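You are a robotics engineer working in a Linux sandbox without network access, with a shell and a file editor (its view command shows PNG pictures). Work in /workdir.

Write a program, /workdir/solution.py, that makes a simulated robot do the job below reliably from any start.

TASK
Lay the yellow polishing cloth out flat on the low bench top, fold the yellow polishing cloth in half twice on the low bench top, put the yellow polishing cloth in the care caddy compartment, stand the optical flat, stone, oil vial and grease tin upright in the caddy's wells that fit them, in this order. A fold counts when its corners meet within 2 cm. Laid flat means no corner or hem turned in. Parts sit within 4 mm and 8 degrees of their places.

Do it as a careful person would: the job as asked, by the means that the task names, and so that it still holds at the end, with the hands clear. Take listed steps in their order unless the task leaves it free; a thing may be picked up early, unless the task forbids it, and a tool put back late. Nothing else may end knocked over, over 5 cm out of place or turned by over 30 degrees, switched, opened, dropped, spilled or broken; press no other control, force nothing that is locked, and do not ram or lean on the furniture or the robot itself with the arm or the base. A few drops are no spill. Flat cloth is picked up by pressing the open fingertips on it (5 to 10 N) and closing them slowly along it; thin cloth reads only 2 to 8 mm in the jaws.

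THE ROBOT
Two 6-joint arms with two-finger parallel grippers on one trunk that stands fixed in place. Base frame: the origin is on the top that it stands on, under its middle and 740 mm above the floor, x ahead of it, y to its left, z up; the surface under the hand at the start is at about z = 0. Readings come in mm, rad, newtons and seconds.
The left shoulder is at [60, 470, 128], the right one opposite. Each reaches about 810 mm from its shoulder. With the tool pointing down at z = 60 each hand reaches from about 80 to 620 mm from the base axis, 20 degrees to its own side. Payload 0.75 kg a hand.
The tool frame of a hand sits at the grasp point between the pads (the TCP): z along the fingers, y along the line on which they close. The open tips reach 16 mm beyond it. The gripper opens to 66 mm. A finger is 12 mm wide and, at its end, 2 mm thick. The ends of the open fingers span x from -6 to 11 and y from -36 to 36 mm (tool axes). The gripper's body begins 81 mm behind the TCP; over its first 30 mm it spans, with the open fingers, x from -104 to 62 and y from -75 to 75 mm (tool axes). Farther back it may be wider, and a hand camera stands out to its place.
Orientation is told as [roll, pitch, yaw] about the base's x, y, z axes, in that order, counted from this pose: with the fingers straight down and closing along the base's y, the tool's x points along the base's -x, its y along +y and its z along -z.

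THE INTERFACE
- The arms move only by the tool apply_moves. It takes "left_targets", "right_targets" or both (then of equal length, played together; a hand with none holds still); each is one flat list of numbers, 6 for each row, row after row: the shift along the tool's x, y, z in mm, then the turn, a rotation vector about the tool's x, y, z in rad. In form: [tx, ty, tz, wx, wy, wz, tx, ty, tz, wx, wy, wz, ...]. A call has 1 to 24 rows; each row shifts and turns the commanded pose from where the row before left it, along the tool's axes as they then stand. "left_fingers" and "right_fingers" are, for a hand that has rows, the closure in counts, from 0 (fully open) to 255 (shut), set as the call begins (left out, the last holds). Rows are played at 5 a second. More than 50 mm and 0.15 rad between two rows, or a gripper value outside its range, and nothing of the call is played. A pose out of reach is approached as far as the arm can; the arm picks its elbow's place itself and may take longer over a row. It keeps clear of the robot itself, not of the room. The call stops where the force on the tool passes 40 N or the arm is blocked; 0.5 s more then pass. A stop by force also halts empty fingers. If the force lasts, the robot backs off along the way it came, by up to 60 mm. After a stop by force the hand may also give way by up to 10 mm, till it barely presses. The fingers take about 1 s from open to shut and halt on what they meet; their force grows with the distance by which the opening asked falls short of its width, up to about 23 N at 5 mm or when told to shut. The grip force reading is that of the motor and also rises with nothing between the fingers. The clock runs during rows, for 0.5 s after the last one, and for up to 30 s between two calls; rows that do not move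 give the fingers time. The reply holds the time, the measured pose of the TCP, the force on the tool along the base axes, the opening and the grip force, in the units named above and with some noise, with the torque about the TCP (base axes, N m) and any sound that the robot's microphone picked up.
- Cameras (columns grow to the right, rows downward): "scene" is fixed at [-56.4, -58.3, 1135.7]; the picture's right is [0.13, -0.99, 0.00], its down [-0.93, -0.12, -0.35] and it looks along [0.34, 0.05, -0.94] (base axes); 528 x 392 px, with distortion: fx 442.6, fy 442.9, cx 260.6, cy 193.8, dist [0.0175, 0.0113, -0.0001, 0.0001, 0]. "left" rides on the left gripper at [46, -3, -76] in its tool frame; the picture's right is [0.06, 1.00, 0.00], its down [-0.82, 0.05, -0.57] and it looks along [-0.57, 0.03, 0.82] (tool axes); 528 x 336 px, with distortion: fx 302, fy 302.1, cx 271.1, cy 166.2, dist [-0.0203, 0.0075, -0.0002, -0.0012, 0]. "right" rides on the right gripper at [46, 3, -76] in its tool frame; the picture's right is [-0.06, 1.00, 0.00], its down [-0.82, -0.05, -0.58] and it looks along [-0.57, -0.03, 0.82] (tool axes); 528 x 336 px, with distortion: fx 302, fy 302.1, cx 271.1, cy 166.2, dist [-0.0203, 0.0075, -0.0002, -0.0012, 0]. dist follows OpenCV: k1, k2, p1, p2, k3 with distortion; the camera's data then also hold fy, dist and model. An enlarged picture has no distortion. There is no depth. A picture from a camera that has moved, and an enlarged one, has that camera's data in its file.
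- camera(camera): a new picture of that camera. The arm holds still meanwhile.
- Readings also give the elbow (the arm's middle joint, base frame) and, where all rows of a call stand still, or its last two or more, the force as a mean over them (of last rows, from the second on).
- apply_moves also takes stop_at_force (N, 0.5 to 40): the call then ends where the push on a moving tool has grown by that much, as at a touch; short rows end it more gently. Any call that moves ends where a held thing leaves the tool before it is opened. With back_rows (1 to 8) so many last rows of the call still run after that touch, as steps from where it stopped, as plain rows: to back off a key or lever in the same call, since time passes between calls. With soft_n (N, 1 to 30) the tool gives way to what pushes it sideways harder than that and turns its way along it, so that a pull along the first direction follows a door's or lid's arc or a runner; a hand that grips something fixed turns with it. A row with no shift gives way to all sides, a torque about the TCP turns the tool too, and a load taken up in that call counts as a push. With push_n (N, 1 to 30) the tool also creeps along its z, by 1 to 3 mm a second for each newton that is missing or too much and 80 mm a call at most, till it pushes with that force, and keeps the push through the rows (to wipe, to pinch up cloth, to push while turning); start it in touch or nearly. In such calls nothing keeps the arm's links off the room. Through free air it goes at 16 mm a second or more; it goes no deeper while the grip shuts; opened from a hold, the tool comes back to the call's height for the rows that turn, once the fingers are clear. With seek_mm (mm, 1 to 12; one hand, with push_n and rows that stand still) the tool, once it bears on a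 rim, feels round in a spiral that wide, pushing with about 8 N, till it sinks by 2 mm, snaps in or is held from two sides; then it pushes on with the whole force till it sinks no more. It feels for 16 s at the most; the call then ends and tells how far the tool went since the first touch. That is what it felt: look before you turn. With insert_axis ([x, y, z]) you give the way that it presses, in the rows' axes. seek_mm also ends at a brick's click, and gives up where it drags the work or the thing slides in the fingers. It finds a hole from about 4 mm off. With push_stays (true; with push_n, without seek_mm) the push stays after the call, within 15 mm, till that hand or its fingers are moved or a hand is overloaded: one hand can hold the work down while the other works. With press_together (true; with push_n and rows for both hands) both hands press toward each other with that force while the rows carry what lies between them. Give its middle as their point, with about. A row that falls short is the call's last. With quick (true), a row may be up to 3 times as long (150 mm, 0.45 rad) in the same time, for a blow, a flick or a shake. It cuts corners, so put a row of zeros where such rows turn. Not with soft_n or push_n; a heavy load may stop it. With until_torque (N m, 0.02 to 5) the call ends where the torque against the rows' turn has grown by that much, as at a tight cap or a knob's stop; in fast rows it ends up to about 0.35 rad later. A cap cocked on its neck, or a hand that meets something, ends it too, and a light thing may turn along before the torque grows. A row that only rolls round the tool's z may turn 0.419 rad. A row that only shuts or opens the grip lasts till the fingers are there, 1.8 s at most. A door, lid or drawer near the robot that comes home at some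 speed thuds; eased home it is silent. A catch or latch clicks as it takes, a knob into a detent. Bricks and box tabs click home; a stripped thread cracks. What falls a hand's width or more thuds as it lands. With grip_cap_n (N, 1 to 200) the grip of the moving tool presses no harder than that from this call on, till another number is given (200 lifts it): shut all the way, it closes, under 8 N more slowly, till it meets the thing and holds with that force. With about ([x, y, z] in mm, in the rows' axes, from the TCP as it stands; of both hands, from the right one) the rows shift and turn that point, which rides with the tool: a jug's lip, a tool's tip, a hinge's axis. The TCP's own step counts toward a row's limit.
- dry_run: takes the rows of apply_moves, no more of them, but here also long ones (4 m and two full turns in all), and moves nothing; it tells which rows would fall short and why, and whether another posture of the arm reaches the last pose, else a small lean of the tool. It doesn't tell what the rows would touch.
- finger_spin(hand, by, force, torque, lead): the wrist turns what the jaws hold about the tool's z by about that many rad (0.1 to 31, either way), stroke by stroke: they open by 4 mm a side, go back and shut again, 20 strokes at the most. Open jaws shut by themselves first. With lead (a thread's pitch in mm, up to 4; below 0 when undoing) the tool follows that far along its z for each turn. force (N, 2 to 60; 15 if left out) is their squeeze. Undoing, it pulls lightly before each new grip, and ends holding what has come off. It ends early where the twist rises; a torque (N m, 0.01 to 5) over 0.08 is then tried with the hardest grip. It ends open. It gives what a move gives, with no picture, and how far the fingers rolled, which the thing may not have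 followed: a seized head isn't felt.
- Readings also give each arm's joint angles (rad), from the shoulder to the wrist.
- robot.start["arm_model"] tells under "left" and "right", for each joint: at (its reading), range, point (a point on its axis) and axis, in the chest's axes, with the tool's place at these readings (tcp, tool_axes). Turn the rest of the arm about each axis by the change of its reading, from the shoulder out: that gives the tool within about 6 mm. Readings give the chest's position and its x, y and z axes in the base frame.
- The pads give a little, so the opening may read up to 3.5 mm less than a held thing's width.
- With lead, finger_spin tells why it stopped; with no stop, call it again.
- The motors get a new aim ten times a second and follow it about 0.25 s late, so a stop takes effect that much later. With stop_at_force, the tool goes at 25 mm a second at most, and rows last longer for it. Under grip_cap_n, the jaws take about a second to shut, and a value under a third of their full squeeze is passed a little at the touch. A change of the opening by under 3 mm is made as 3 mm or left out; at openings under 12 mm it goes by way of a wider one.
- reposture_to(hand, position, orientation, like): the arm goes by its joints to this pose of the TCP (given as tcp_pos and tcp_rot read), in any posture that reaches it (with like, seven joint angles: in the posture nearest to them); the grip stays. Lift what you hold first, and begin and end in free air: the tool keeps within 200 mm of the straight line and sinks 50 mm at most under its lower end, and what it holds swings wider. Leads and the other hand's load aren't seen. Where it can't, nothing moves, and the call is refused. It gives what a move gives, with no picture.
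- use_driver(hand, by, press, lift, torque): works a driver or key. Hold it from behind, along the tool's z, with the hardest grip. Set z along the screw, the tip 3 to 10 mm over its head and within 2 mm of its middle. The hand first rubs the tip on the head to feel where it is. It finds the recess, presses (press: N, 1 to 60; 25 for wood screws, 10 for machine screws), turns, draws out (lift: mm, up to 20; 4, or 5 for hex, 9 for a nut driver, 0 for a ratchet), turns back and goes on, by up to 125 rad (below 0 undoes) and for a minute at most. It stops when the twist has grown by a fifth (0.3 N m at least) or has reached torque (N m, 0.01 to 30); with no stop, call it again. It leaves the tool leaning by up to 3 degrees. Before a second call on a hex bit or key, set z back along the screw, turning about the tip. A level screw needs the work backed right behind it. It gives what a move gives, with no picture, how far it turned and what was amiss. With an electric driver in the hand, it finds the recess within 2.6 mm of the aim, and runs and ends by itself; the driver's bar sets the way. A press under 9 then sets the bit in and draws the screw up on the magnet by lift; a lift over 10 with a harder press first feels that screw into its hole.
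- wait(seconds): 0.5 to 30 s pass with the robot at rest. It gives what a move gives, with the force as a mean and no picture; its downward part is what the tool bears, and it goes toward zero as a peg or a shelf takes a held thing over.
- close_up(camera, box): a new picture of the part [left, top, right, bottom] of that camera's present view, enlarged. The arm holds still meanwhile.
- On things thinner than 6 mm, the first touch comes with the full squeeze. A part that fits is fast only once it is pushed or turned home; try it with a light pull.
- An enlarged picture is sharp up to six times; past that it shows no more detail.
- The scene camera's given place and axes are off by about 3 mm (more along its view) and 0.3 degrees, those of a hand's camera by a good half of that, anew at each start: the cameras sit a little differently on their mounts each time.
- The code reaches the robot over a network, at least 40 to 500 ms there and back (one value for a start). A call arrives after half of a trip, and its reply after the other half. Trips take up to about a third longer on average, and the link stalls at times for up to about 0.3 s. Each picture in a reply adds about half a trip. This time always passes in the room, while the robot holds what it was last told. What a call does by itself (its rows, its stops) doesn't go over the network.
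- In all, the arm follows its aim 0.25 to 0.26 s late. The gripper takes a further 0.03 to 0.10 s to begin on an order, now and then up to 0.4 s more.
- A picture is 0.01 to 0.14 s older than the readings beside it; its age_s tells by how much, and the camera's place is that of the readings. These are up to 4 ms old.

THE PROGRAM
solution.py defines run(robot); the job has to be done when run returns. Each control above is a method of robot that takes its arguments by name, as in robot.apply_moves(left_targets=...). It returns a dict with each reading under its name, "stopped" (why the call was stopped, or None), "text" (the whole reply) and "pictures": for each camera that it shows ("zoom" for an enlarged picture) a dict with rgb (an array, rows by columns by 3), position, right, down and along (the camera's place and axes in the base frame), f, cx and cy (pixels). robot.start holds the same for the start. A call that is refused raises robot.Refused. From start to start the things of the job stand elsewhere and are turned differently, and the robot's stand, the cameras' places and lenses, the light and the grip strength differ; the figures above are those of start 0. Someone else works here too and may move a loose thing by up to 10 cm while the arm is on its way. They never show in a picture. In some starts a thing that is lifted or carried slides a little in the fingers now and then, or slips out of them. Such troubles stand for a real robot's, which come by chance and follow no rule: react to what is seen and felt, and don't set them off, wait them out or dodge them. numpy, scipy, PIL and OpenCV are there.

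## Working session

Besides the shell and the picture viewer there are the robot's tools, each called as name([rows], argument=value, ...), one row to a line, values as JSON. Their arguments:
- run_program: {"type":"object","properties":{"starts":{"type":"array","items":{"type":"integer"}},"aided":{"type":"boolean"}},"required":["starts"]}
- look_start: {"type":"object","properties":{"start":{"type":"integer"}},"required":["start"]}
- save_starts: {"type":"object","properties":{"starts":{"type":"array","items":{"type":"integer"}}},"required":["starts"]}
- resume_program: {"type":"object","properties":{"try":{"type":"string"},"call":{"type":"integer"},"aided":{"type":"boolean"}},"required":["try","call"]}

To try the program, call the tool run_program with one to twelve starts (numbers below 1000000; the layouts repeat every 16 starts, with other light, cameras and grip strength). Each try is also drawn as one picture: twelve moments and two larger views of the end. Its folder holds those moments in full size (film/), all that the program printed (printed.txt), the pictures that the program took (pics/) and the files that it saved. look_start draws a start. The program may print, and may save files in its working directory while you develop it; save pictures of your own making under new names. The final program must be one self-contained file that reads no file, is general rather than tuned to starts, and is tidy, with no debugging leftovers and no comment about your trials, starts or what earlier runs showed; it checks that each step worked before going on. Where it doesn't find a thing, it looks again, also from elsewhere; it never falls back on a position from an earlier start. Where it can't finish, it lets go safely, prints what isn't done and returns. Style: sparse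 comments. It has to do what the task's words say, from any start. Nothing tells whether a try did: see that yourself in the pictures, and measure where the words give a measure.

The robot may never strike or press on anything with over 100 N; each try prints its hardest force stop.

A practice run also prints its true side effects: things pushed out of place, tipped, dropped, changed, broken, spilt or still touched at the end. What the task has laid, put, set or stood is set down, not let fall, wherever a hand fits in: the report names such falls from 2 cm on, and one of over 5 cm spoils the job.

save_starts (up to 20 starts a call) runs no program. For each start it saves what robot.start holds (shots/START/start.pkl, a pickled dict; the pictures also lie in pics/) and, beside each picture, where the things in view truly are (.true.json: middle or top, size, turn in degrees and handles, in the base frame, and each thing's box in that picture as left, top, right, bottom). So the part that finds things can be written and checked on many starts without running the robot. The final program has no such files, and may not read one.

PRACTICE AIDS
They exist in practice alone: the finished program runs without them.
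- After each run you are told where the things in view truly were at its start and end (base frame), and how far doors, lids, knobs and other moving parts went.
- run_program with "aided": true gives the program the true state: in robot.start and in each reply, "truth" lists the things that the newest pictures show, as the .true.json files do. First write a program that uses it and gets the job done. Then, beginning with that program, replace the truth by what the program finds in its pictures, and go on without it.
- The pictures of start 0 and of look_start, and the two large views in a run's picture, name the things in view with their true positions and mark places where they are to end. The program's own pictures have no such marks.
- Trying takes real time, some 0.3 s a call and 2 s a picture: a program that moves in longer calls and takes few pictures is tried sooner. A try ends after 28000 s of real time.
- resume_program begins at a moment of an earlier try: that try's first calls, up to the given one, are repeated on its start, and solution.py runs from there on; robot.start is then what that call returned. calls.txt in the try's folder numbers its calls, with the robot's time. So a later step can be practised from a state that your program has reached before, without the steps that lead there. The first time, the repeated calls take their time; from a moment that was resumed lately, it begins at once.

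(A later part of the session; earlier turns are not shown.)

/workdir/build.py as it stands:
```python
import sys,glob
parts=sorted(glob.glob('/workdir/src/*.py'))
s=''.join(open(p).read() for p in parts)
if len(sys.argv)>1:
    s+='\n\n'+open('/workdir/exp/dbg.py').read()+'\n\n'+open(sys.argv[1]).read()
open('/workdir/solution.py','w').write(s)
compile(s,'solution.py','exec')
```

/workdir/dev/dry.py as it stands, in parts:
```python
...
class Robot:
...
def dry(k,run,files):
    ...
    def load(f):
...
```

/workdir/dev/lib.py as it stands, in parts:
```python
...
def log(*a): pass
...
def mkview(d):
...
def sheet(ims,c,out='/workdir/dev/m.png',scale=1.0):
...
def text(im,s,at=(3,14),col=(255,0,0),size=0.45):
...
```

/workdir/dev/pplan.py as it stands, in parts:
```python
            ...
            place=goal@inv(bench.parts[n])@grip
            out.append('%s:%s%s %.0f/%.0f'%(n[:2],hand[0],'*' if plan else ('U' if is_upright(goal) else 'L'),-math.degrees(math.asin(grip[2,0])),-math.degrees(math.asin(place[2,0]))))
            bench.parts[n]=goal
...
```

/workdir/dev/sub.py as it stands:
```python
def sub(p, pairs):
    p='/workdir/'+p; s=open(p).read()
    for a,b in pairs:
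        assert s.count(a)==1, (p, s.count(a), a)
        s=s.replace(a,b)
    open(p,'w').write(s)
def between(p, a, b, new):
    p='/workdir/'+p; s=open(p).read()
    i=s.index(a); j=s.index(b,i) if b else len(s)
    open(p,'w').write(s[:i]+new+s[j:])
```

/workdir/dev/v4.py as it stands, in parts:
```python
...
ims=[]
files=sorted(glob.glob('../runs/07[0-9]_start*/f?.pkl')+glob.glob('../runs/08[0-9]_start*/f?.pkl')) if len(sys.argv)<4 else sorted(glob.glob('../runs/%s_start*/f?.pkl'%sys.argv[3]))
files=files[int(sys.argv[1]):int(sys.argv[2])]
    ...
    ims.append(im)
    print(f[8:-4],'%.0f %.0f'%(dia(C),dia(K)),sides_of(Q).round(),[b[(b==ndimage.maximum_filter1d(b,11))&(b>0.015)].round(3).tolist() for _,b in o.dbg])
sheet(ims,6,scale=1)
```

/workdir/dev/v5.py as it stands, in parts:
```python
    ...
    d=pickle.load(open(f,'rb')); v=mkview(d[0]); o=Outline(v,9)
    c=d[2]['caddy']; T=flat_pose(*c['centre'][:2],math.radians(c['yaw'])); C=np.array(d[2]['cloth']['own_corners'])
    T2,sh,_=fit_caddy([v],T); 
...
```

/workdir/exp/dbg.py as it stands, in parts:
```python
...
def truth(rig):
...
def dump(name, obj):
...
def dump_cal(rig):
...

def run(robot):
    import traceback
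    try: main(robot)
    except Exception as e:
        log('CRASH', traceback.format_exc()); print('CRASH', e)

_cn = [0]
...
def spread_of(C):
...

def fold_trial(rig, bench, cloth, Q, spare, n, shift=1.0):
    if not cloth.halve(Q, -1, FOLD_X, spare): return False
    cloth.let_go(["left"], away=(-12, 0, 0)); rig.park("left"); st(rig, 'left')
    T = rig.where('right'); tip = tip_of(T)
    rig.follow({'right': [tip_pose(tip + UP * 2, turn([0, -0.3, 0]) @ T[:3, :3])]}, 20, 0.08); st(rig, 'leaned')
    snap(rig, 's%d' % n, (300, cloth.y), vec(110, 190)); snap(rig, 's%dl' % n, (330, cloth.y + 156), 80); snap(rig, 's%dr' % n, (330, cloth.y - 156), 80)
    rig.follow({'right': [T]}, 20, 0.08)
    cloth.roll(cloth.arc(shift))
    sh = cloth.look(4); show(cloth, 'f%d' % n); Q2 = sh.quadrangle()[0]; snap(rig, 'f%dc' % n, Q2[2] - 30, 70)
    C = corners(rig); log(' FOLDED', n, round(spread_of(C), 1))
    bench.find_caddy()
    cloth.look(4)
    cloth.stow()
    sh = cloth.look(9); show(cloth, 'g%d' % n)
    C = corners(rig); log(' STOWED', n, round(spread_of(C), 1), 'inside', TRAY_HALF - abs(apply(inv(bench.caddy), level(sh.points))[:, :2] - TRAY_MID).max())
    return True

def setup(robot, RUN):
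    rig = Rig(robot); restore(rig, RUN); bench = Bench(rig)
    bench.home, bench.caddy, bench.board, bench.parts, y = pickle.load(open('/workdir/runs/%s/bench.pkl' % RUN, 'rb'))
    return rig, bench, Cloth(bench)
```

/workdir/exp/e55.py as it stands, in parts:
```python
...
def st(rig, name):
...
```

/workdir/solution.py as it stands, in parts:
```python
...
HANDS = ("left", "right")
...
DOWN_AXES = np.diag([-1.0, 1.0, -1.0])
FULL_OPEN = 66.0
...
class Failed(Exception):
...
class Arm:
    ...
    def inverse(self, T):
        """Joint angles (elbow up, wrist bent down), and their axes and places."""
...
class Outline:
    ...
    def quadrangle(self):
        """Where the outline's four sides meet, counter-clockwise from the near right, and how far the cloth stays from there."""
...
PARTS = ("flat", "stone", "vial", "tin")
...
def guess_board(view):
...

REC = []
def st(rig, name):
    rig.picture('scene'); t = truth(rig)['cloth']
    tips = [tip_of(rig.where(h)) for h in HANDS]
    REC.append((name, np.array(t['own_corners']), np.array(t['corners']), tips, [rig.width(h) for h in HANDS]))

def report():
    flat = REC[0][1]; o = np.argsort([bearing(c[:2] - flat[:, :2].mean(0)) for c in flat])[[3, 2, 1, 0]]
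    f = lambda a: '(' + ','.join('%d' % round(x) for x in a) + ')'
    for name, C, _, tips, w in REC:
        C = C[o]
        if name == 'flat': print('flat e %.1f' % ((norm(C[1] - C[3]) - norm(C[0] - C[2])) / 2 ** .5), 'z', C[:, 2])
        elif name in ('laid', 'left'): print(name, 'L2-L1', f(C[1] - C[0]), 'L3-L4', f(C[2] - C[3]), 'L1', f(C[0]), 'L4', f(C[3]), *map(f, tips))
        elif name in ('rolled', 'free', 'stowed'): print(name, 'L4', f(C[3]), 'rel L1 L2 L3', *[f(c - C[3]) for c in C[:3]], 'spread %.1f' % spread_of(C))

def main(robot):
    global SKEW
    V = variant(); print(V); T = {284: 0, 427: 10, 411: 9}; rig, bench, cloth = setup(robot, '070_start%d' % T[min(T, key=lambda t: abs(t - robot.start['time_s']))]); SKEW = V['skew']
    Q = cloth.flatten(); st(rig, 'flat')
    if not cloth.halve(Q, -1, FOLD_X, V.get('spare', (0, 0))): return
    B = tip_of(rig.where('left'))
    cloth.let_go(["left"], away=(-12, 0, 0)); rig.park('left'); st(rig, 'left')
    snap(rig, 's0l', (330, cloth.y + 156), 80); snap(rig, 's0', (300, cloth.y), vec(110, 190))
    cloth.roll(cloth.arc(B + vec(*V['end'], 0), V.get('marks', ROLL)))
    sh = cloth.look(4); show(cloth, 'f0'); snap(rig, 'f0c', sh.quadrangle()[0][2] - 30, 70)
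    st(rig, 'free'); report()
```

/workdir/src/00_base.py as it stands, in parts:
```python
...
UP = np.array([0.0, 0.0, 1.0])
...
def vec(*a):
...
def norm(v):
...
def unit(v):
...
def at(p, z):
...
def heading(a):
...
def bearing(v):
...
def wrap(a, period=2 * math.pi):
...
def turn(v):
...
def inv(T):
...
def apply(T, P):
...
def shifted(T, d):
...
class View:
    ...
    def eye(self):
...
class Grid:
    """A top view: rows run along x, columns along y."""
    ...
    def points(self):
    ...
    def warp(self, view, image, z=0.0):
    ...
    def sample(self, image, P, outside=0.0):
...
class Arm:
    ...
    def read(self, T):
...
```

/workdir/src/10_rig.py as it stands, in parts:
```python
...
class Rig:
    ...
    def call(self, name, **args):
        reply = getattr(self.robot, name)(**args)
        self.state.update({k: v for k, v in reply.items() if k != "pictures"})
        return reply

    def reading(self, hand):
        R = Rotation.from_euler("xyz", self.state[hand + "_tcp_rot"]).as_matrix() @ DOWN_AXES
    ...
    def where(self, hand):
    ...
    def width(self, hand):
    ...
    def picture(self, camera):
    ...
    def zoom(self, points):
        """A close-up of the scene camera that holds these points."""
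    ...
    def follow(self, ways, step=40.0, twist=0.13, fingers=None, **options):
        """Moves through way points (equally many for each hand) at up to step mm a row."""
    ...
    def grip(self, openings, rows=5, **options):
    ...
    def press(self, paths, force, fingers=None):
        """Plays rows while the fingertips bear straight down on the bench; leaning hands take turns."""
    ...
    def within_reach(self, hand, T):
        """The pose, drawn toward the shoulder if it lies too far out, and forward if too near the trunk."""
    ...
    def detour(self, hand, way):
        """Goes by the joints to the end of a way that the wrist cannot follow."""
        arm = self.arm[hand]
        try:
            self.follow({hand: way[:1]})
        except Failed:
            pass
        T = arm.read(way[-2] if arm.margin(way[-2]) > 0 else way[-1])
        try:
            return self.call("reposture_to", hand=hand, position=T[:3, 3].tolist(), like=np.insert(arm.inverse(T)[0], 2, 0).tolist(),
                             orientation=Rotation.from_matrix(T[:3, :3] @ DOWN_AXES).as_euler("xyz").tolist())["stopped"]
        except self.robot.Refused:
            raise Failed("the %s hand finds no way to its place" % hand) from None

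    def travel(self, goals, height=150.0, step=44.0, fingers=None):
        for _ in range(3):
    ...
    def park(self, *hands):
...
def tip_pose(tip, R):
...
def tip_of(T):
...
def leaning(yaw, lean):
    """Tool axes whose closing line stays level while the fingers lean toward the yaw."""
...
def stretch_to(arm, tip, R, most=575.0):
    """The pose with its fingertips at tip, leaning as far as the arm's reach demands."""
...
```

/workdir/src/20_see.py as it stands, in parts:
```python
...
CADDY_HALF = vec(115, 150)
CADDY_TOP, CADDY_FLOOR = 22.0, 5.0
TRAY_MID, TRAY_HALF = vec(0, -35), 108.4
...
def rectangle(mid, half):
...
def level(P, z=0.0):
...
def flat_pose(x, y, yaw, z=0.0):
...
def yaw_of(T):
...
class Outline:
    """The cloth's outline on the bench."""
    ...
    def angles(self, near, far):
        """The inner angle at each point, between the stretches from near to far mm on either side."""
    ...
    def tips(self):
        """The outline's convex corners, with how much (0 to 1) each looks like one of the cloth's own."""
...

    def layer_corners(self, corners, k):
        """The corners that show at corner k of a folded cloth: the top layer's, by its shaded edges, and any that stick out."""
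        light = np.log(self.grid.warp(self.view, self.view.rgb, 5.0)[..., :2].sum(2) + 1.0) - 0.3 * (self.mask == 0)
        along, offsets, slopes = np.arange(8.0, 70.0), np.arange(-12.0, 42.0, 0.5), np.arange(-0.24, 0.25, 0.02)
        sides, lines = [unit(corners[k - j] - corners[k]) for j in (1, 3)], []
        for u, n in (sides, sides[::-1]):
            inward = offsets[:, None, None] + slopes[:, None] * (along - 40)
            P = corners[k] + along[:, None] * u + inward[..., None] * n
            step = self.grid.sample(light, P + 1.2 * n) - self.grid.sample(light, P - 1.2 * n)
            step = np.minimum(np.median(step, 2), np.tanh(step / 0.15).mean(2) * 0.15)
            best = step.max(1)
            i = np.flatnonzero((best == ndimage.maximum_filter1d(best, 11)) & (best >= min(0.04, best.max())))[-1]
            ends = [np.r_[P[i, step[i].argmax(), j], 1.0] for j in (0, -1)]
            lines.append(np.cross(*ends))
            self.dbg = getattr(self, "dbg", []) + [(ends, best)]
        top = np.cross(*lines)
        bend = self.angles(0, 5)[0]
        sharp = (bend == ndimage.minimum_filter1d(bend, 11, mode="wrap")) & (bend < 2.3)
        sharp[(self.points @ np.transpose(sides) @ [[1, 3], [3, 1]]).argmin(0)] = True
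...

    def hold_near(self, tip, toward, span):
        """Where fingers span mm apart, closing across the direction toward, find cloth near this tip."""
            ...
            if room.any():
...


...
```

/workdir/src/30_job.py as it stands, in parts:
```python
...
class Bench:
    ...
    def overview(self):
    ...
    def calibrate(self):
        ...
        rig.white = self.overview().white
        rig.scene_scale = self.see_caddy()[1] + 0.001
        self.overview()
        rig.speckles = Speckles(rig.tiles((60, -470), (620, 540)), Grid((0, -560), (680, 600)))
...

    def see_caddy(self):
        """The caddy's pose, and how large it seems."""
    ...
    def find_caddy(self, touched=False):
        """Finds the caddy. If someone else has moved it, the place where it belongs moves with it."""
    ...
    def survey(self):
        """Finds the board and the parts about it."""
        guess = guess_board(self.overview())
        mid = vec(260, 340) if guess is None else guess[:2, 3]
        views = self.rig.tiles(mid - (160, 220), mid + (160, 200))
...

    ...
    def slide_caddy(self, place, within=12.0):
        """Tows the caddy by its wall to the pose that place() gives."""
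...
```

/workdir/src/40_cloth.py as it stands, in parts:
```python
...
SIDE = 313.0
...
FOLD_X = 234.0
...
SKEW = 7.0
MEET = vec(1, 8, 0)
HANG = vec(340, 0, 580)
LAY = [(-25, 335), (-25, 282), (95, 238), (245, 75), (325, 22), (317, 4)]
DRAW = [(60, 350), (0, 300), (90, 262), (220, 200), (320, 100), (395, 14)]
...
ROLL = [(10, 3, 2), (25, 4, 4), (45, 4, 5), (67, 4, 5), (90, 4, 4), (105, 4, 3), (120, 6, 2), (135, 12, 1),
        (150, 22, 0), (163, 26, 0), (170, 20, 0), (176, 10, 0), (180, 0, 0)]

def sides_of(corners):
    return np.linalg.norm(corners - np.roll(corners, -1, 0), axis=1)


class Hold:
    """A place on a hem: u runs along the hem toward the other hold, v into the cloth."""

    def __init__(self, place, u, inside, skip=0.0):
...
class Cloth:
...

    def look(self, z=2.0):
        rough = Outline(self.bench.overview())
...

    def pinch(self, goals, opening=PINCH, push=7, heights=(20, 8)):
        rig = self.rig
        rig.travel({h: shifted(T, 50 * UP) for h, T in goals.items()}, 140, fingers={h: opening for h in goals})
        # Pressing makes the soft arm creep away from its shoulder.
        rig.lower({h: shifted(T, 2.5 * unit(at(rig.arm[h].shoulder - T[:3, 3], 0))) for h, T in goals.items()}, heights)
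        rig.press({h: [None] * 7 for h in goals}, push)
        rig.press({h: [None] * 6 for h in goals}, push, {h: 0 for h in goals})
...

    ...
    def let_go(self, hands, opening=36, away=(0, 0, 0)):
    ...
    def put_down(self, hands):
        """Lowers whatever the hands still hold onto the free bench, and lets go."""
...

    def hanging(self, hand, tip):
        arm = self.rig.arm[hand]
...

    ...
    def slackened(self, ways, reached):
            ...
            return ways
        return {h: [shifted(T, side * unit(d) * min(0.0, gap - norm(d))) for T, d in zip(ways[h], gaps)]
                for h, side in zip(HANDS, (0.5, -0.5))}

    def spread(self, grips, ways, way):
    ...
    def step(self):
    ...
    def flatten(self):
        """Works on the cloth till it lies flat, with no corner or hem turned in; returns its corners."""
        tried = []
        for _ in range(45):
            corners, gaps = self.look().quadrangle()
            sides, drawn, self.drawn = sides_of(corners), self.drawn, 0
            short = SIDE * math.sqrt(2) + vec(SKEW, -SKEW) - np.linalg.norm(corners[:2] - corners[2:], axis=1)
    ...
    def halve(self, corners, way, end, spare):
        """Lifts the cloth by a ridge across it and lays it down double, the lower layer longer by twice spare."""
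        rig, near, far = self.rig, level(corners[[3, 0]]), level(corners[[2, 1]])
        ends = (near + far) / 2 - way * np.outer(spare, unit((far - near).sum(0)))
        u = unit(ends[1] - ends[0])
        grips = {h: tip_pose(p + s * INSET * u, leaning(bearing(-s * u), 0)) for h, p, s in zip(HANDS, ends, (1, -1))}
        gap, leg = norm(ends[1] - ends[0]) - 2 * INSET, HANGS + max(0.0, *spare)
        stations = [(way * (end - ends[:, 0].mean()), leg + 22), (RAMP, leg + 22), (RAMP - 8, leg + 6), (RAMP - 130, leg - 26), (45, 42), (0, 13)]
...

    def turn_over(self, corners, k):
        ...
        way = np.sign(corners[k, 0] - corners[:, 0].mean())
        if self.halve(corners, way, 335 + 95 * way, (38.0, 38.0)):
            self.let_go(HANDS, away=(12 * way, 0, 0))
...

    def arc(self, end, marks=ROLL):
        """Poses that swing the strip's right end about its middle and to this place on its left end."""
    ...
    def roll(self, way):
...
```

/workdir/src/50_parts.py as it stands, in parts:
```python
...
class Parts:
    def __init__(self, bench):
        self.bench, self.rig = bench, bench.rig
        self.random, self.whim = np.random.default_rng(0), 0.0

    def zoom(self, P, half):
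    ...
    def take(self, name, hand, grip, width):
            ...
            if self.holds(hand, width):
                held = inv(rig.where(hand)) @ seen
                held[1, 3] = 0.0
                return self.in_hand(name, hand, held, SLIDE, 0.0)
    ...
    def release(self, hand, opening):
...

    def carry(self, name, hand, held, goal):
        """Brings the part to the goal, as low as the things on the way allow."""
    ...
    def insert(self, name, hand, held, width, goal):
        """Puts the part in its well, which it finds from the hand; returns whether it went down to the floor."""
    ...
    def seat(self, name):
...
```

```bash
cd /workdir; cat > dev/ed.py <<'EOF'
from sub import *
between('src/20_see.py','    def layer_corners(','    def hold_near(','''    def layer_corners(self, sides, z):
        """The corners that show where a folded cloth's hems end in these directions: the top layer's, and any that stick out."""
        light = np.log(self.grid.warp(self.view, self.view.rgb, z)[..., :2].sum(2) + 1.0) - 0.3 * (self.mask == 0)
        reach = self.points @ np.transpose(sides)
        outermost, lines = (reach @ [[1, 3], [3, 1]]).argmax(0), []
        corner = np.linalg.solve(sides, reach[outermost].max(0))
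        along, offsets, slopes = np.arange(8.0, 70.0), np.arange(-8.0, 44.0, 0.5), np.arange(-0.24, 0.25, 0.02)
        for u, n in (sides, sides[::-1]):
            P = corner - along[:, None] * u - (offsets[:, None, None] + slopes[:, None] * (along - 40))[..., None] * n
            shade = self.grid.sample(light, P - 1.2 * n) - self.grid.sample(light, P + 1.2 * n)
            shade = np.minimum(np.median(shade, 2), 0.15 * np.tanh(shade / 0.15).mean(2))
            best = shade.max(1)
            i = np.flatnonzero((best == ndimage.maximum_filter1d(best, 11)) & (best >= min(0.045, best.max())))[-1]
            lines.append(np.cross(*level(P[i, shade[i].argmax(), [0, -1]], 1.0)))
        top, bend = np.cross(*lines), self.angles(0, 5)[0]
        sharp = (bend == ndimage.minimum_filter1d(bend, 11, mode="wrap")) & (bend < 2.3)
        sharp[outermost] = True
        return np.vstack([top[:2] / top[2], self.points[sharp & (np.linalg.norm(self.points - corner, axis=1) < 70)]])

''')
sub('src/40_cloth.py',[
('''def sides_of(corners):
    return np.linalg.norm(corners - np.roll(corners, -1, 0), axis=1)
''','''def sides_of(corners):
    return np.linalg.norm(corners - np.roll(corners, -1, 0), axis=1)


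def farthest(A, B):
    return np.linalg.norm(A[:, None] - B, axis=2).max()
'''),
('''        return {h: [shifted(T, side * unit(d) * min(0.0, gap - norm(d))) for T, d in zip(ways[h], gaps)]
''','''        return {h: [self.rig.within_reach(h, shifted(T, side * unit(d) * min(0.0, gap - norm(d)))) for T, d in zip(ways[h], gaps)]
'''),
('''    def look(self, z=2.0):''','''    def make_room(self):
        """Tows the caddy to the right, clear of where the cloth is spread."""
        def aside():
            T = self.bench.caddy
            reach = apply(T, level(rectangle((0, 0), CADDY_HALF)))[:, 1].max() - T[1, 3]
            return flat_pose(np.clip(T[0, 3], 380, 410), min(T[1, 3], self.limit - 500 - reach), yaw_of(T))

        self.bench.find_caddy()
        self.bench.slide_caddy(aside, 15.0)

    def look(self, z=2.0):'''),
])
between('src/40_cloth.py','    def arc(self','@@END@@','') if False else None
s=open('../src/40_cloth.py').read()
s=s[:s.index('    def arc(self')]+'''    def roll(self, end):
        """Swings the strip's right end, which the hand still holds, about the strip's middle and onto this place."""
        rig, start = self.rig, tip_of(self.rig.where("right"))
        mid, out, way = at(start + end, 24) / 2, at(start - end, 0) / 2, []
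        for a, rise, slack in ROLL:
            a, rise = bearing(out) + math.radians(a), math.radians(rise)
            tip = mid + (norm(out) - slack) * (math.cos(rise) * heading(a) + math.sin(rise) * UP)
            way.append(stretch_to(rig.arm["right"], tip, leaning(a, 0)))
        if rig.follow({"right": way}, 15):
            return self.put_down(["right"])
        rig.follow({"right": way[-1:]}, 10)
        st(rig, "rolled")
        self.let_go(["right"], 26, away=(-45, 0, 0))
        return True

    def mismatch(self, toward, z=0.0):
        """How far apart the corners of the folded cloth are, which lie toward this bearing; endless if it is no neat square."""
        outline = self.look(z + 4)
        _, size, angle = cv2.minAreaRect(outline.points.astype(np.float32))
        first = toward - math.pi / 4
        first += wrap(math.radians(angle) - first, math.pi / 2)
        self.tips = outline.layer_corners([heading(first + a)[:2] for a in (0, math.pi / 2)], z + 5)
        dbg_fold(self, size, z)
        if min(size) < 140 or max(size) > 195 or outline.area < 0.22 * SIDE ** 2:
            return math.inf
        return farthest(self.tips, self.tips)

    def fold(self, within):
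        """Lays the cloth flat and folds it twice; returns whether its corners meet."""
        rig, corners = self.rig, self.flatten()
        st(rig, "flat")
        if not self.halve(corners, -1, FOLD_X, 0.0):
            return False
        end = tip_of(rig.where("left"))
        self.let_go(["left"], away=(-12, 0, 0))
        rig.park("left")
        st(rig, "left")
        strip = Outline(rig.zoom(level(rectangle(end[:2] + (100, -30), 100))), 3.0)
        lower = strip.layer_corners(np.eye(2), 3.0) if strip.area > 5000 else np.zeros((1, 2))
        dbg_strip(self, strip, lower, end)
        if farthest(lower, lower) > within or farthest(lower, end[None, :2] + STRIP_CORNER) > 22:
            return self.let_go(["right"], away=(-12, 0, 0))
        return self.roll(end + MEET) and self.mismatch(math.pi / 4) < within and farthest(lower, self.tips) < within + 6

    def stow(self):
        """Tows the folded cloth by its closed corner, low over the caddy's wall and into the compartment.

        Returns the bearing toward which its corners then lie."""
        rig, arm, caddy = self.rig, self.rig.arm["right"], self.bench.find_caddy()
        closed = min(self.look(4).tips(), key=lambda t: t["at"].sum())["at"]
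        d = unit(at(self.outline.mid - closed, 0))
        start, mid = at(closed, 0) + 17 * d, apply(caddy, level(TRAY_MID))
        way = max((caddy[:3, :3] @ heading(a) for a in np.radians((45, 135, 225, 315))), key=lambda w: w @ unit(mid - start))
        end, way = mid + 96 * way, heading(bearing(way) - 0.09)
        yaw, twist = bearing(d), wrap(bearing(-way) - bearing(d))
        back, entry = start - 30 * d, end - 284 * way
        stations = [(at(start - 10 * d, 30), 0, -0.15), (at(back, 65), 0, -0.3)]
        stations += [(at(back + (entry - back) * s, 65), s, -0.3) for s in (0.25, 0.5, 0.75, 1.0)]
        stations += [(at(end - 60 * way, 65), 1, -0.3), (at(end - 20 * way, 25), 1, -0.15), (at(end, 8), 1, 0)]
        poses = [stretch_to(arm, p, leaning(yaw + twist * s, lean)) for p, s, lean in stations]
        if (not self.pinch({"right": tip_pose(start, leaning(yaw, 0))}, 56, 3, (26, 14, 6))
                or rig.follow({"right": poses[:2]}, 14)):
            self.put_down(["right"])
            return yaw
        if rig.follow({"right": poses[2:7]}, 19) or rig.follow({"right": poses[7:]}, 12):
            self.put_down(["right"])
        else:
            self.let_go(["right"], 50)
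        return bearing(-way)

    def in_tray(self):
        """Whether the cloth, as last seen, lies within the compartment's walls."""
        P = apply(inv(self.bench.find_caddy()), level(self.outline.points))[:, :2]
        log("  inside", TRAY_HALF - abs(P - TRAY_MID).max())
        return abs(P - TRAY_MID).max() < TRAY_HALF + 4

    def put_away(self, within):
        """One go at flattening, folding and stowing the cloth; returns whether it lies well folded in the compartment."""
        self.make_room()
        if not self.fold(within):
            return False
        for _ in range(3):
            toward = self.stow()
            mismatch = self.mismatch(toward, CADDY_FLOOR)
            if mismatch > within + 1.5 or self.in_tray() or abs(toward - math.pi / 4) > 0.4:
                break
        return mismatch < within + 1.5 and self.in_tray()
'''
open('../src/40_cloth.py','w').write(s)
sub('src/40_cloth.py',[
('''MEET = vec(1, 8, 0)
''','''MEET = vec(1, 8, 0)
STRIP_CORNER = vec(146, 16)
'''),
('''        ends = (near + far) / 2 - way * np.outer(spare, unit((far - near).sum(0)))
''','''        ends = (near + far) / 2 - way * spare * unit((far - near).sum(0))
'''),
('HANGS + max(0.0, *spare)','HANGS + spare'),
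('(38.0, 38.0)','38.0'),
])
EOF
cd dev; python3 ed.py; cat > v6.py <<'EOF'
from lib import *
dia=lambda C:max(norm((a-b)[:2]) for a in C for b in C)
ims=[]
for f in sorted(glob.glob('../runs/07[0-9]_start*/s?l.pkl')+glob.glob('../runs/08[0-9]_start*/s?l.pkl')):
    d=pickle.load(open(f,'rb')); v=mkview(d[0]); o=Outline(v,3)
    C=np.array(d[2]['cloth']['own_corners']); C=C[np.argsort(-C[:,1])[:2]]; C=C[C[:,2].argsort()]
    K=o.layer_corners(np.eye(2),3.0)
    print(f[8:-4],'%.0f %.0f'%(dia(C),dia(K)),(C[1]-C[0]),K[0].round(),(K[1:]-K[0]).round().tolist())
    g=Grid(K[0]-70,K[0]+30,0.5); im=g.warp(v,v.rgb,3)[::-1,::-1].copy(); text(im,f[9:-4].replace('start','')+' %.0f/%.0f'%(dia(C),dia(K))); ims.append(im)
sheet(ims,7)
for f in sorted(glob.glob('../runs/07[0-9]_start*/f?.pkl')+glob.glob('../runs/08[0-9]_start*/f?.pkl')):
    d=pickle.load(open(f,'rb')); v=mkview(d[0]); o=Outline(v,4); C=np.array(d[2]['cloth']['own_corners'])
    _, size, angle = cv2.minAreaRect(o.points.astype(np.float32)); first=wrap(math.radians(angle),math.pi/2)
    K=o.layer_corners([heading(first + a)[:2] for a in (0, math.pi / 2)],5.0); print('%.0f/%.0f(%d,%d)'%(dia(C),dia(K),*size),end=' ')
print()
for f in sorted(glob.glob('../runs/070_start*/g?.pkl')):
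    d=pickle.load(open(f,'rb')); v=mkview(d[0]); o=Outline(v,9); C=np.array(d[2]['cloth']['own_corners'])
    _, size, angle = cv2.minAreaRect(o.points.astype(np.float32)); first=bearing(C.mean(0)[:2]-vec(*d[2]['cloth']['centre'][:2]))-math.pi/4
    first+=wrap(math.radians(angle)-first,math.pi/2)
    K=o.layer_corners([heading(first + a)[:2] for a in (0, math.pi / 2)],10.0); print('%.0f/%.0f(%d,%d,%.3f)'%(dia(C),dia(K),*size,o.area/SIDE**2),end=' ')
EOF
python3 v6.py
```

```text
070_start0/s0l 2 1 [1. 2. 2.] [382. 110.] [[0.0, -1.0], [-1.0, 0.0]]
070_start0/s1l 5 3 [5. 0. 4.] [388. 109.] [[-1.0, -2.0], [-2.0, -1.0]]
070_start0/s2l 6 2 [6. 0. 9.] [385. 108.] [[0.0, -2.0], [0.0, -1.0], [-1.0, -0.0]]
070_start0/s3l 3 3 [ 2. -2.  8.] [381. 108.] [[-1.0, -3.0], [-2.0, -2.0], [-2.0, -2.0]]
070_start1/s0l 5 2 [5. 2. 3.] [379. 114.] [[0.0, -2.0], [-0.0, -1.0], [-1.0, -1.0]]
070_start1/s1l 8 3 [6. 6. 1.] [379. 113.] [[1.0, -2.0], [0.0, -1.0], [-2.0, -0.0]]
070_start10/s0l 6 8 [ 6. -2.  0.] [380. 109.] [[1.0, -3.0], [1.0, -2.0], [-5.0, 0.0]]
070_start10/s1l 9 3 [9. 3. 4.] [387. 106.] [[-1.0, -2.0], [-1.0, -1.0], [-3.0, -0.0]]
070_start12/s0l 18 20 [  3. -18.   9.] [391. 101.] [[-1.0, -5.0], [-2.0, -3.0], [-8.0, 13.0], [-9.0, 14.0]]
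070_start13/s0l 26 6 [21. 15. 15.] [382. 111.] [[-2.0, -3.0], [-2.0, -2.0], [-6.0, -1.0]]
070_start13/s1l 25 4 [12. 22.  2.] [329. 130.] [[-1.0, -4.0], [-2.0, -2.0], [-3.0, -1.0]]
070_start15/s0l 10 2 [7. 7. 1.] [381. 114.] [[-2.0, -0.0], [-2.0, -0.0]]
070_start15/s1l 28 1 [22. 18.  6.] [379. 112.] [[1.0, -0.0], [1.0, 0.0]]
070_start2/s0l 7 2 [6. 3. 2.] [378. 115.] [[-0.0, -2.0], [-1.0, -1.0]]
070_start4/s0l 2 3 [ 2. -1.  9.] [380. 113.] [[-2.0, -3.0], [-3.0, -1.0]]
070_start4/s1l 4 3 [-1.  4.  1.] [355. 120.] [[1.0, -3.0], [-0.0, -2.0]]
070_start6/s0l 9 10 [-8.  4.  2.] [379.  71.] [[3.0, -6.0], [-5.0, -1.0]]
070_start7/s0l 4 4 [ 3. -2. 13.] [382. 113.] [[-0.0, -4.0], [-1.0, -3.0], [-1.0, -2.0]]
070_start7/s1l 24 3 [-18. -16.   0.] [378. 110.] [[-1.0, -3.0], [-1.0, -1.0], [-2.0, -1.0]]
070_start8/s0l 2 7 [2. 0. 1.] [379. 113.] [[-2.0, -4.0], [-3.0, -3.0], [-7.0, -2.0]]
070_start8/s1l 15 15 [  8. -13.   3.] [382. 101.] [[-1.0, -3.0], [-9.0, 9.0]]
070_start9/s0l 17 3 [16. -6.  9.] [379. 115.] [[-3.0, -1.0], [-3.0, -0.0]]
079_start10/s0l 5 5 [4. 3. 1.] [380. 112.] [[1.0, -3.0], [0.0, -2.0], [-3.0, -0.0]]
080_start0/s0l 4 4 [2. 4. 2.] [382. 111.] [[-1.0, -2.0], [-2.0, -2.0], [-4.0, -1.0]]
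22/23(168,160) 25/26(164,162) 26/28(166,162) 30/28(174,160) 21/21(173,162) 30/30(175,162) 33/34(173,165) 35/31(169,165) 66/71(173,175) 55/51(194,161) 65/58(204,162) 15/4(158,161) 56/48(186,167) 30/27(176,160) 29/25(160,168) 22/22(170,163) 24/27(165,158) 29/30(168,165) 45/35(185,160) 31/32(180,160) 56/56(163,175) 27/29(161,164) 18/17(165,159) 16/15(166,160) 17/15(165,159) 27/25(167,163) 26/25(161,173) 14/13(163,159) 19/19(162,160) 
21/24(165,167,0.254) 14/18(160,163,0.243) 35/34(172,174,0.271) 66/66(180,181,0.272) 47/46(193,191,0.269) 14/9(169,159,0.257) 21/24(169,159,0.250) 35/40(172,166,0.245) 24/26(165,171,0.253) 27/26(172,169,0.263) 28/29(164,171,0.241) 26/30(163,167,0.256) 
```

View /workdir/dev/m.png

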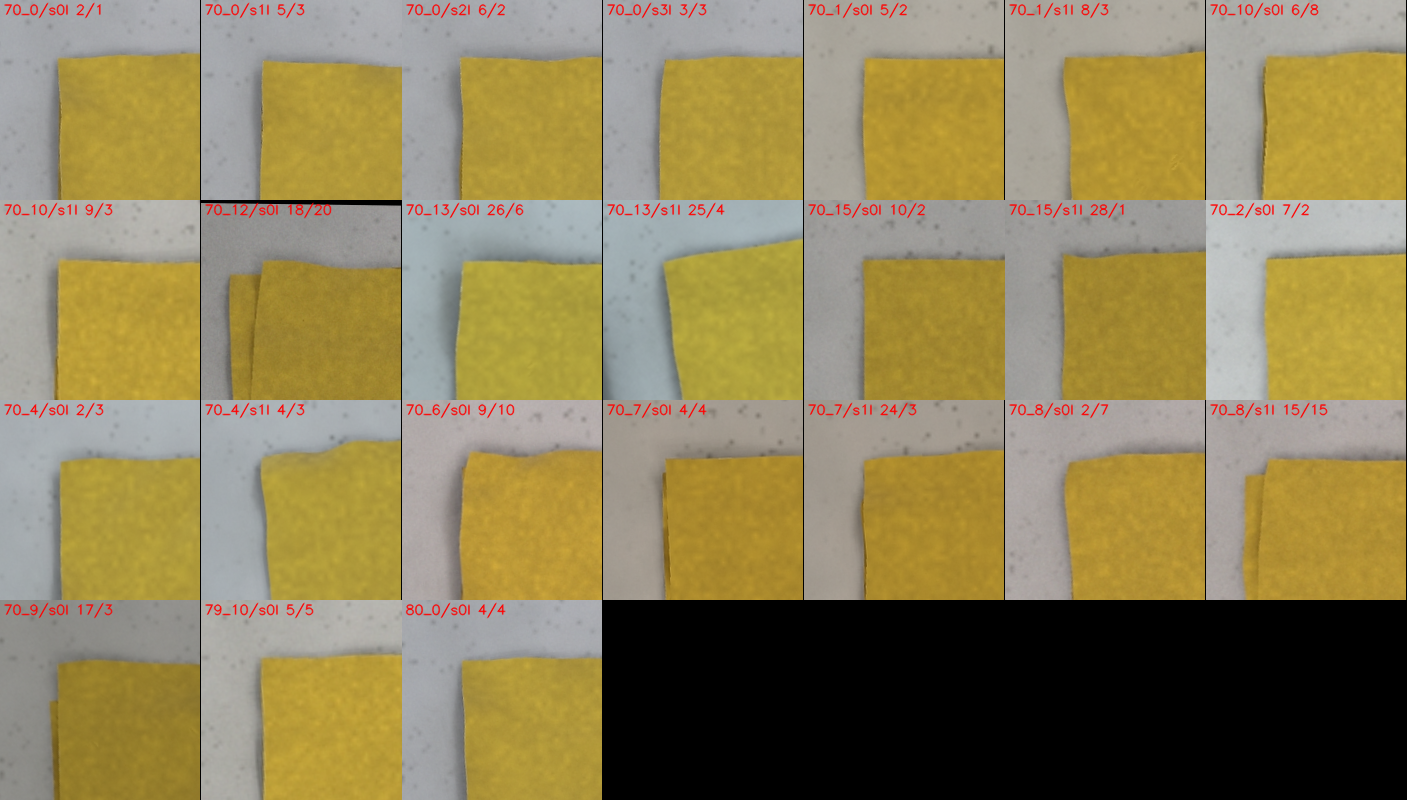

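```bash
cd /workdir/dev; cat > v7.py <<'EOF'
from lib import *
for s in (13,9,15,12,7,4,0,1,2):
    for nm in ('f0','g0'):
        d=pickle.load(open('../runs/070_start%d/%s.pkl'%(s,nm),'rb')); t=d[2]['cloth']; C=np.array(t['own_corners'])
        u=unit(C.mean(0)[:2]-t['centre'][:2]); R=turn([0,0,math.pi/4-bearing(u)])
        print(s,nm,((C-C.mean(0)*[1,1,0])@R.T).round().astype(int).tolist())
EOF
python3 v7.py
```

```text
13 f0 [[-17, 15, 6], [-28, -2, 1], [27, -9, 2], [18, -5, 1]]
13 g0 [[-19, 12, 9], [-15, 13, 6], [19, -16, 8], [16, -9, 6]]
9 f0 [[-7, 11, 3], [7, -4, 8], [-10, 2, 1], [10, -9, 8]]
9 g0 [[-7, 9, 10], [7, -5, 15], [-7, 9, 6], [8, -13, 14]]
15 f0 [[6, 2, 2], [-9, 2, 4], [1, 2, 5], [1, -5, 1]]
15 g0 [[6, 1, 8], [-8, 2, 9], [-2, 0, 10], [4, -3, 6]]
12 f0 [[11, 5, 1], [16, -18, 18], [-35, 23, 1], [9, -9, 10]]
12 g0 [[13, 9, 6], [13, -22, 21], [-36, 22, 7], [10, -9, 16]]
7 f0 [[-14, 14, 5], [10, -3, 7], [6, -1, 1], [-2, -10, 15]]
7 g0 [[-12, 13, 11], [9, -3, 14], [9, 1, 6], [-6, -10, 20]]
4 f0 [[0, 6, 5], [-5, 3, 3], [-9, 5, 1], [14, -14, 4]]
4 g0 [[0, 4, 13], [-2, 5, 11], [-3, 12, 6], [6, -22, 13]]
0 f0 [[-3, 5, 10], [10, -13, 6], [-4, 3, 1], [-3, 5, 3]]
0 g0 [[-3, 3, 14], [6, -14, 11], [-2, 6, 6], [-1, 5, 8]]
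1 f0 [[11, -5, 6], [1, -3, 5], [-4, 5, 5], [-8, 3, 3]]
1 g0 [[4, -7, 12], [1, -4, 10], [-3, 6, 11], [-3, 5, 9]]
2 f0 [[15, -9, 1], [-11, 4, 1], [-6, 7, 3], [2, -2, 5]]
2 g0 [[9, -9, 9], [-6, 5, 6], [-5, 7, 8], [3, -2, 10]]
```

```bash
cd /workdir; cat > src/60_run.py <<'EOF'


# ---------------------------------------------------------------- the job

TROUBLE = (Failed, ValueError, IndexError, cv2.error)


def clear(rig, put_down):
    """Sets down whatever the hands hold, and takes them off the bench."""
    def back_off():
        for hand in HANDS:
            rig.grip({hand: FULL_OPEN}, 5)
            rig.call("apply_moves", **{hand + "_targets": [*(25 * rig.reading(hand)[2, :3]), 0, 0, 0] * 3})

    for way_out in (put_down, put_down, back_off):
        try:
            way_out()
            return rig.park()
        except TROUBLE as trouble:
            log("CLEAR", trouble)


def persist(rig, step, tries, put_down=lambda: None):
    """Repeats a step, which returns False or raises Failed if it did not work."""
    reason = None
    for _ in range(tries):
        try:
            if step() is not False:
                return
            reason = "it did not come out right"
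        except TROUBLE as trouble:
            dbg_trouble()
            reason = trouble
            clear(rig, put_down)
    raise Failed(reason)


def run(robot):
    rig = Rig(robot)
    bench = Bench(rig)
    parts = Parts(bench)
    undone = ["cloth", *PARTS, "caddy back in its place"]
    try:
        persist(rig, bench.calibrate, 3)
        persist(rig, bench.survey, 3)
        cloth = Cloth(bench)
        persist(rig, cloth.put_away, 30, cloth.abandon)
        undone.remove("cloth")
        dbg_done(rig, "cloth")
        for name in PARTS:
            persist(rig, lambda: parts.seat(name), 3, parts.abandon)
            undone.remove(name)
            dbg_done(rig, name)
    except Failed as failure:
        print("Stopped:", failure)
    try:
        if "cloth" not in undone:
            persist(rig, lambda: bench.slide_caddy(lambda: bench.home), 3)
            undone.pop()
        rig.park()
    except Failed as failure:
        print("Stopped:", failure)
    print("Not done: " + ", ".join(undone) if undone else "Done.")
EOF
cat > dev/ed.py <<'EOF'
from sub import *
sub('src/10_rig.py',[
('''        reply = getattr(self.robot, name)(**args)
''','''        try:
            reply = getattr(self.robot, name)(**args)
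        except self.robot.Refused as refusal:
            raise Failed("the robot refused a call: %s" % refusal) from None
'''),
('''        try:
            return self.call("reposture_to", hand=hand, position=T[:3, 3].tolist(), like=np.insert(arm.inverse(T)[0], 2, 0).tolist(),
                             orientation=Rotation.from_matrix(T[:3, :3] @ DOWN_AXES).as_euler("xyz").tolist())["stopped"]
        except self.robot.Refused:
            raise Failed("the %s hand finds no way to its place" % hand) from None
''','''        return self.call("reposture_to", hand=hand, position=T[:3, 3].tolist(), like=np.insert(arm.inverse(T)[0], 2, 0).tolist(),
                         orientation=Rotation.from_matrix(T[:3, :3] @ DOWN_AXES).as_euler("xyz").tolist())["stopped"]
'''),
])
sub('src/30_job.py',[
('''        rig.scene_scale = self.see_caddy()[1] + 0.001
''','''        rig.scene_scale *= self.see_caddy()[1] + 0.001
'''),
('''        """Finds the board and the parts about it."""
        guess = guess_board(self.overview())
''','''        """Finds the caddy, the board and the parts about it."""
        self.find_caddy()
        guess = guess_board(self.rig.scene)
'''),
('''        rig = self.rig
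        for _ in range(6):
            start, goal = self.caddy, place()
''','''        rig = self.rig
        self.find_caddy()
        for _ in range(6):
            start, goal = self.caddy, place()
'''),
])
sub('src/40_cloth.py',[
('''        self.bench.find_caddy()
        self.bench.slide_caddy(aside, 15.0)
''','''        self.bench.slide_caddy(aside, 15.0)
'''),
('''STRIP_CORNER = vec(146, 16)
''','''STRIP_CORNER = vec(144, 14)
CLOTH_TIME = 5200.0
'''),
('''        for _ in range(45):
            corners, gaps = self.look().quadrangle()
''','''        while self.rig.state["time_s"] < CLOTH_TIME:
            corners, gaps = self.look().quadrangle()
'''),
('''    def hanging(self, hand, tip):''','''    def abandon(self):
        self.put_down([h for h in HANDS if self.rig.width(h) < 12])

    def hanging(self, hand, tip):'''),
('''    def put_away(self, within):''','''    def put_away(self):'''),
('''        self.make_room()
        if not self.fold(within):
''','''        within = 17.5 + 2.0 * self.rig.state["time_s"] / CLOTH_TIME
        self.make_room()
        if not self.fold(within):
'''),
('''        return mismatch < within + 1.5 and self.in_tray()''','''        return bool(mismatch < within + 1.5 and self.in_tray())'''),
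('''mismatch > within + 1.5 or''','''mismatch > within + 3 or'''),
('''bool(mismatch < within + 1.5 and''','''bool(mismatch < within + 3 and'''),
])
sub('src/50_parts.py',[
('''        self.random, self.whim = np.random.default_rng(0), 0.0
''','''        self.random, self.whim, self.holder, self.taken_from = np.random.default_rng(0), 0.0, None, None
'''),
('''                held = inv(rig.where(hand)) @ seen
''','''                self.holder, held = hand, inv(rig.where(hand)) @ seen
'''),
('''        rig = self.rig
        rig.grip({hand: min(opening, FULL_OPEN)}, 3)
''','''        rig, self.holder = self.rig, None
        rig.grip({hand: min(opening, FULL_OPEN)}, 3)
'''),
('''    def carry(self, name''','''    def abandon(self):
        """Lets a part that is still held down till it rests, and lets go."""
        hand = self.holder
        if hand:
            for _ in range(3):
                self.rig.press({hand: [None] * 24}, 4)
            self.release(hand, FULL_OPEN)

    def carry(self, name'''),
])
EOF
cd dev; python3 ed.py; cd ..; python3 - <<'EOF'
s=open('/workdir/exp/dbg.py').read()
s=s.replace('''def run(robot):
    import traceback''','''job = run
def run(robot):
    import traceback''')
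s=s[:s.index('def fold_trial')]+s[s.index('def setup(robot'):]
s+='''
REC = []
def st(rig, name):
    if not truth(rig): return
    rig.picture('scene'); C = corners(rig)
    if name == 'flat':
        REC[:] = np.argsort([bearing(c[:2] - C[:, :2].mean(0)) for c in C])[[3, 2, 1, 0]]
    if not REC: return
    C = C[REC]; f = lambda a: '(' + ','.join('%d' % round(x) for x in a) + ')'
    if name == 'flat': log(' FOLD flat e %.1f' % ((norm(C[1] - C[3]) - norm(C[0] - C[2])) / 2 ** .5), 'z', C[:, 2], 'call', rig.calls)
    elif name in ('hung', 'ramp', 'laid', 'left'): log('  ', name, 'L2-L1', f(C[1] - C[0]), 'L3-L4', f(C[2] - C[3]), 'L1', f(C[0]), 'L4', f(C[3]), *[f(tip_of(rig.where(h))) for h in HANDS])
_fn = [0]
def dbg_strip(cloth, strip, lower, end):
    _fn[0] += 1; dump('s%d' % _fn[0], (strip.view.__dict__, cloth.rig.white, truth(cloth.rig)))
    log(' STRIP', _fn[0], 'est %.1f' % farthest(lower, lower), 'corner', lower[0] - end[:2])
def dbg_fold(cloth, size, z):
    nm = ('g%d' if z else 'f%d') % _fn[0]; dump(nm, (cloth.outline.view.__dict__, cloth.rig.white, truth(cloth.rig)))
    s = ''
    if truth(cloth.rig) and REC:
        C = corners(cloth.rig)[REC]; f = lambda a: '(' + ','.join('%d' % round(x) for x in a) + ')'
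        R = turn([0, 0, math.pi / 4 - bearing(C.mean(0)[:2] - cloth.outline.mid)]) if z else np.eye(3)
        s = '%.1f rel L4: ' % spread_of(C) + ' '.join(f(R @ (c - C[3])) for c in C[:3])
    log(' STOWED' if z else ' FOLDED', _fn[0], 'est %.1f' % farthest(cloth.tips, cloth.tips), 'true', s, np.round(size), 'call', cloth.rig.calls, 't', cloth.rig.state['time_s'])
def dbg_trouble():
    import traceback
    log('FAILED', traceback.format_exc())
def dbg_done(rig, name):
    log('DONE', name, rig.calls, rig.state['time_s'])
'''
open('/workdir/exp/dbg.py','w').write(s)
EOF
cat > exp/e56.py <<'EOF'
class TimeUp(Exception): pass
_state = dbg_state
def dbg_state(cloth, *a):
    if not _cn[0]:
        dump_cal(cloth.rig); b = cloth.bench; dump('bench', (b.home, b.caddy, b.board, b.parts, cloth.y))
    _state(cloth, *a)
    if cloth.rig.state['time_s'] > 1500: raise TimeUp
_done = dbg_done
def dbg_done(rig, name):
    _done(rig, name)
    if rig.state['time_s'] > 1500 and name != 'tin': raise TimeUp

def main(robot):
    try: job(robot)
    except TimeUp: log('TIMEUP'); print('time up')
EOF
python3 build.py exp/e56.py; python3 -m pyflakes solution.py 2>/dev/null | head; cat dev/dry.py | head -60
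```

```text
import sys,pickle,glob
exec(compile(open('/workdir/solution.py').read(),'solution.py','exec'))
def mkview(d):
    v=View.__new__(View); v.__dict__.update(d); return v
class Robot:
    class Refused(Exception): pass
    def __init__(s,k):
        s.start=pickle.load(open(f'/workdir/shots/{k}/start.pkl','rb')); s.st={k:v for k,v in s.start.items() if k!='pictures'}; s.st['text']=''; s.st['stopped']=None
    def T(s,h): return pose(s.st[h+'_tcp_pos'],Rotation.from_euler('xyz',s.st[h+'_tcp_rot']).as_matrix()@DOWN_AXES)
    def put(s,h,T):
        s.st[h+'_tcp_pos']=T[:3,3].tolist(); s.st[h+'_tcp_rot']=Rotation.from_matrix(T[:3,:3]@DOWN_AXES).as_euler('xyz').tolist()
    def apply_moves(s,**a):
        n=0
        for h in HANDS:
            if h+'_targets' in a:
                T=s.T(h); rows=np.reshape(a[h+'_targets'],(-1,6)); n=len(rows); assert 1<=n<=24
                for r in rows:
                    assert norm(r[:3])<=50 and norm(r[3:])<=0.15,(r,)
                    T=T@pose(r[:3],turn(r[3:]))
                if 'push_n' in a: T=shifted(T,-UP*tip_of(T)[2])
                s.put(h,T)
                if h+'_fingers' in a: s.st[h+'_grip_width']=max(2.7,66*(1-a[h+'_fingers']/255))
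        s.st['time_s']+=0.2*n+0.9
        return dict(s.st)
    def reposture_to(s,hand,position,orientation,like=None):
        s.st[hand+'_tcp_pos']=position; s.st[hand+'_tcp_rot']=orientation; return dict(s.st)
    def camera(s,camera): return {**s.st,'pictures':s.start['pictures']}
def dry(k,run,files):
    robot=Robot(k); rig=Rig(robot); bench=Bench(rig)
    bench.home,bench.caddy,bench.board,bench.parts,y=pickle.load(open('/workdir/runs/%s/bench.pkl'%run,'rb'))
    cloth=Cloth(bench); files=list(files)
    def load(f):
        d,white,tr=pickle.load(open('/workdir/runs/%s.pkl'%f,'rb'))[:3]; robot.st['truth']=list(tr.values()); rig.state['truth']=robot.st['truth']; return mkview(d)
    cur=[load(files[0])]
    def look(z=2.0):
        rig.park(); cur[0]=load(files.pop(0) if len(files)>1 else files[0]); cloth.outline=Outline(cur[0],z); return cloth.outline
    cloth.look=look; rig.zoom=lambda P: cur[0]; bench.find_caddy=lambda *a: bench.caddy
    return rig,bench,cloth
```

```bash
cd /workdir; cat > dev/ed.py <<'EOF'
from sub import *
s=open('../src/40_cloth.py').read()
s=s[:s.index('''        for _ in range(3):
            toward = self.stow()''')]+'''        for _ in range(3):
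            toward = self.stow()
            if self.mismatch(toward, CADDY_FLOOR) > within + 3:
                break
            if self.in_tray():
                return True
            if abs(toward - math.pi / 4) > 0.4:
                break
        return False
'''
s=s.replace('at(closed, 0) + 17 * d','at(closed, 0) + (17 + self.margin / 2) * d')
open('../src/40_cloth.py','w').write(s)
EOF
cd dev; python3 ed.py; cd ..; python3 build.py exp/e56.py; mkdir -p dev/tmp; cd dev/tmp; rm -f log.txt; ls /workdir/runs/080_start0/*.pkl; cat > t.py <<'EOF'
exec(open('/workdir/dev/dry.py').read())
rig,bench,cloth=dry(0,'070_start0',['080_start0/c00','080_start0/c01','080_start0/f0','080_start0/f0','070_start0/g0'])
d=pickle.load(open('/workdir/runs/080_start0/s0.pkl','rb'))[0]; rig.zoom=lambda P: mkview(d)
cloth.mm=cloth.mismatch
cloth.mismatch=lambda *a: cloth.mm(*a)-5
print(cloth.put_away())
cloth.abandon(); clear(rig, cloth.abandon); p=Parts(bench); p.holder='right'; p.abandon(); clear(rig,lambda: [][0])
EOF
python3 t.py; cat log.txt | cut -c1-200
```

```text
/workdir/runs/080_start0/c00.pkl
/workdir/runs/080_start0/c01.pkl
/workdir/runs/080_start0/f0.pkl
/workdir/runs/080_start0/f0c.pkl
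/workdir/runs/080_start0/s0.pkl
/workdir/runs/080_start0/s0l.pklTraceback (most recent call last):
  File "/workdir/dev/tmp/t.py", line 6, in <module>
    print(cloth.put_away())
          ~~~~~~~~~~~~~~^^
  File "solution.py", line 1915, in put_away
  File "solution.py", line 1864, in fold
  File "solution.py", line 1764, in flatten
  File "solution.py", line 2470, in dbg_state
  File "solution.py", line 2374, in dump_cal
AttributeError: 'NoneType' object has no attribute 'map'
```

```bash
cd /workdir/dev/tmp; sed -i 's/^cloth.mm=/dump_cal=lambda rig: None\ncloth.mm=/' t.py; python3 t.py; cat log.txt | cut -c1-200
```

```text
True
c00 [[543, -195, 1], [229, -192, 1], [240, 124, 1], [552, 112, 1]] sides [314.  316.2 312.2 307.1] 0.99 top 12.0
c00 area 97108 t 5.0 call 3
   quad [309.  307.2 315.8 315.3] [1.4 4.5 5.1 2.2] [ 6.7 -3.3]
  tauten 10.2 10.2
c01 [[537, -203, 1], [225, -200, 1], [233, 115, 1], [549, 112, 1]] sides [312.  315.1 316.  315.2] 1.0 top 8.0
c01 area 97910 t 31.500000000000004 call 16
   quad [309.1 314.6 314.4 312.4] [0.5 3.9 2.4 0.4] [ 4.5 -3.4]
 FOLD flat e 7.0 z [1. 1. 1. 1.] call 17
  pinch [('left', array([-1.7,  1.9,  0. ]), 2.7), ('right', array([-1.9, -1.6,  0. ]), 2.7)]
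   hung L2-L1 (316,-3,0) L3-L4 (312,-3,0) L1 (233,115,1) L4 (225,-200,1) (484,98,160) (484,-188,160)
   ramp L2-L1 (316,-3,0) L3-L4 (312,-3,0) L1 (233,115,1) L4 (225,-200,1) (476,98,144) (476,-188,144)
   laid L2-L1 (316,-3,0) L3-L4 (312,-3,0) L1 (233,115,1) L4 (225,-200,1) (234,98,13) (234,-188,13)
   left L2-L1 (316,-3,0) L3-L4 (312,-3,0) L1 (233,115,1) L4 (225,-200,1) (203,719,234) (234,-188,13)
 STRIP 1 est 3.3 corner [147.6  13.5]
 FOLDED 1 est 19.3 true 19.4 rel L4: (-6,13,-6) (-4,19,-4) (-4,12,1) [163. 161.] call 44 t 92.10000000000001
  pinch [('right', array([-0.9, -2.3,  0. ]), 2.7)]
 STOWED 1 est 23.7 true 21.1 rel L4: (-8,19,-5) (-7,19,-3) (-9,17,3) [166. 167.] call 61 t 132.0
  inside 17.90111516896465
CLEAR list index out of range
CLEAR list index out of range
```

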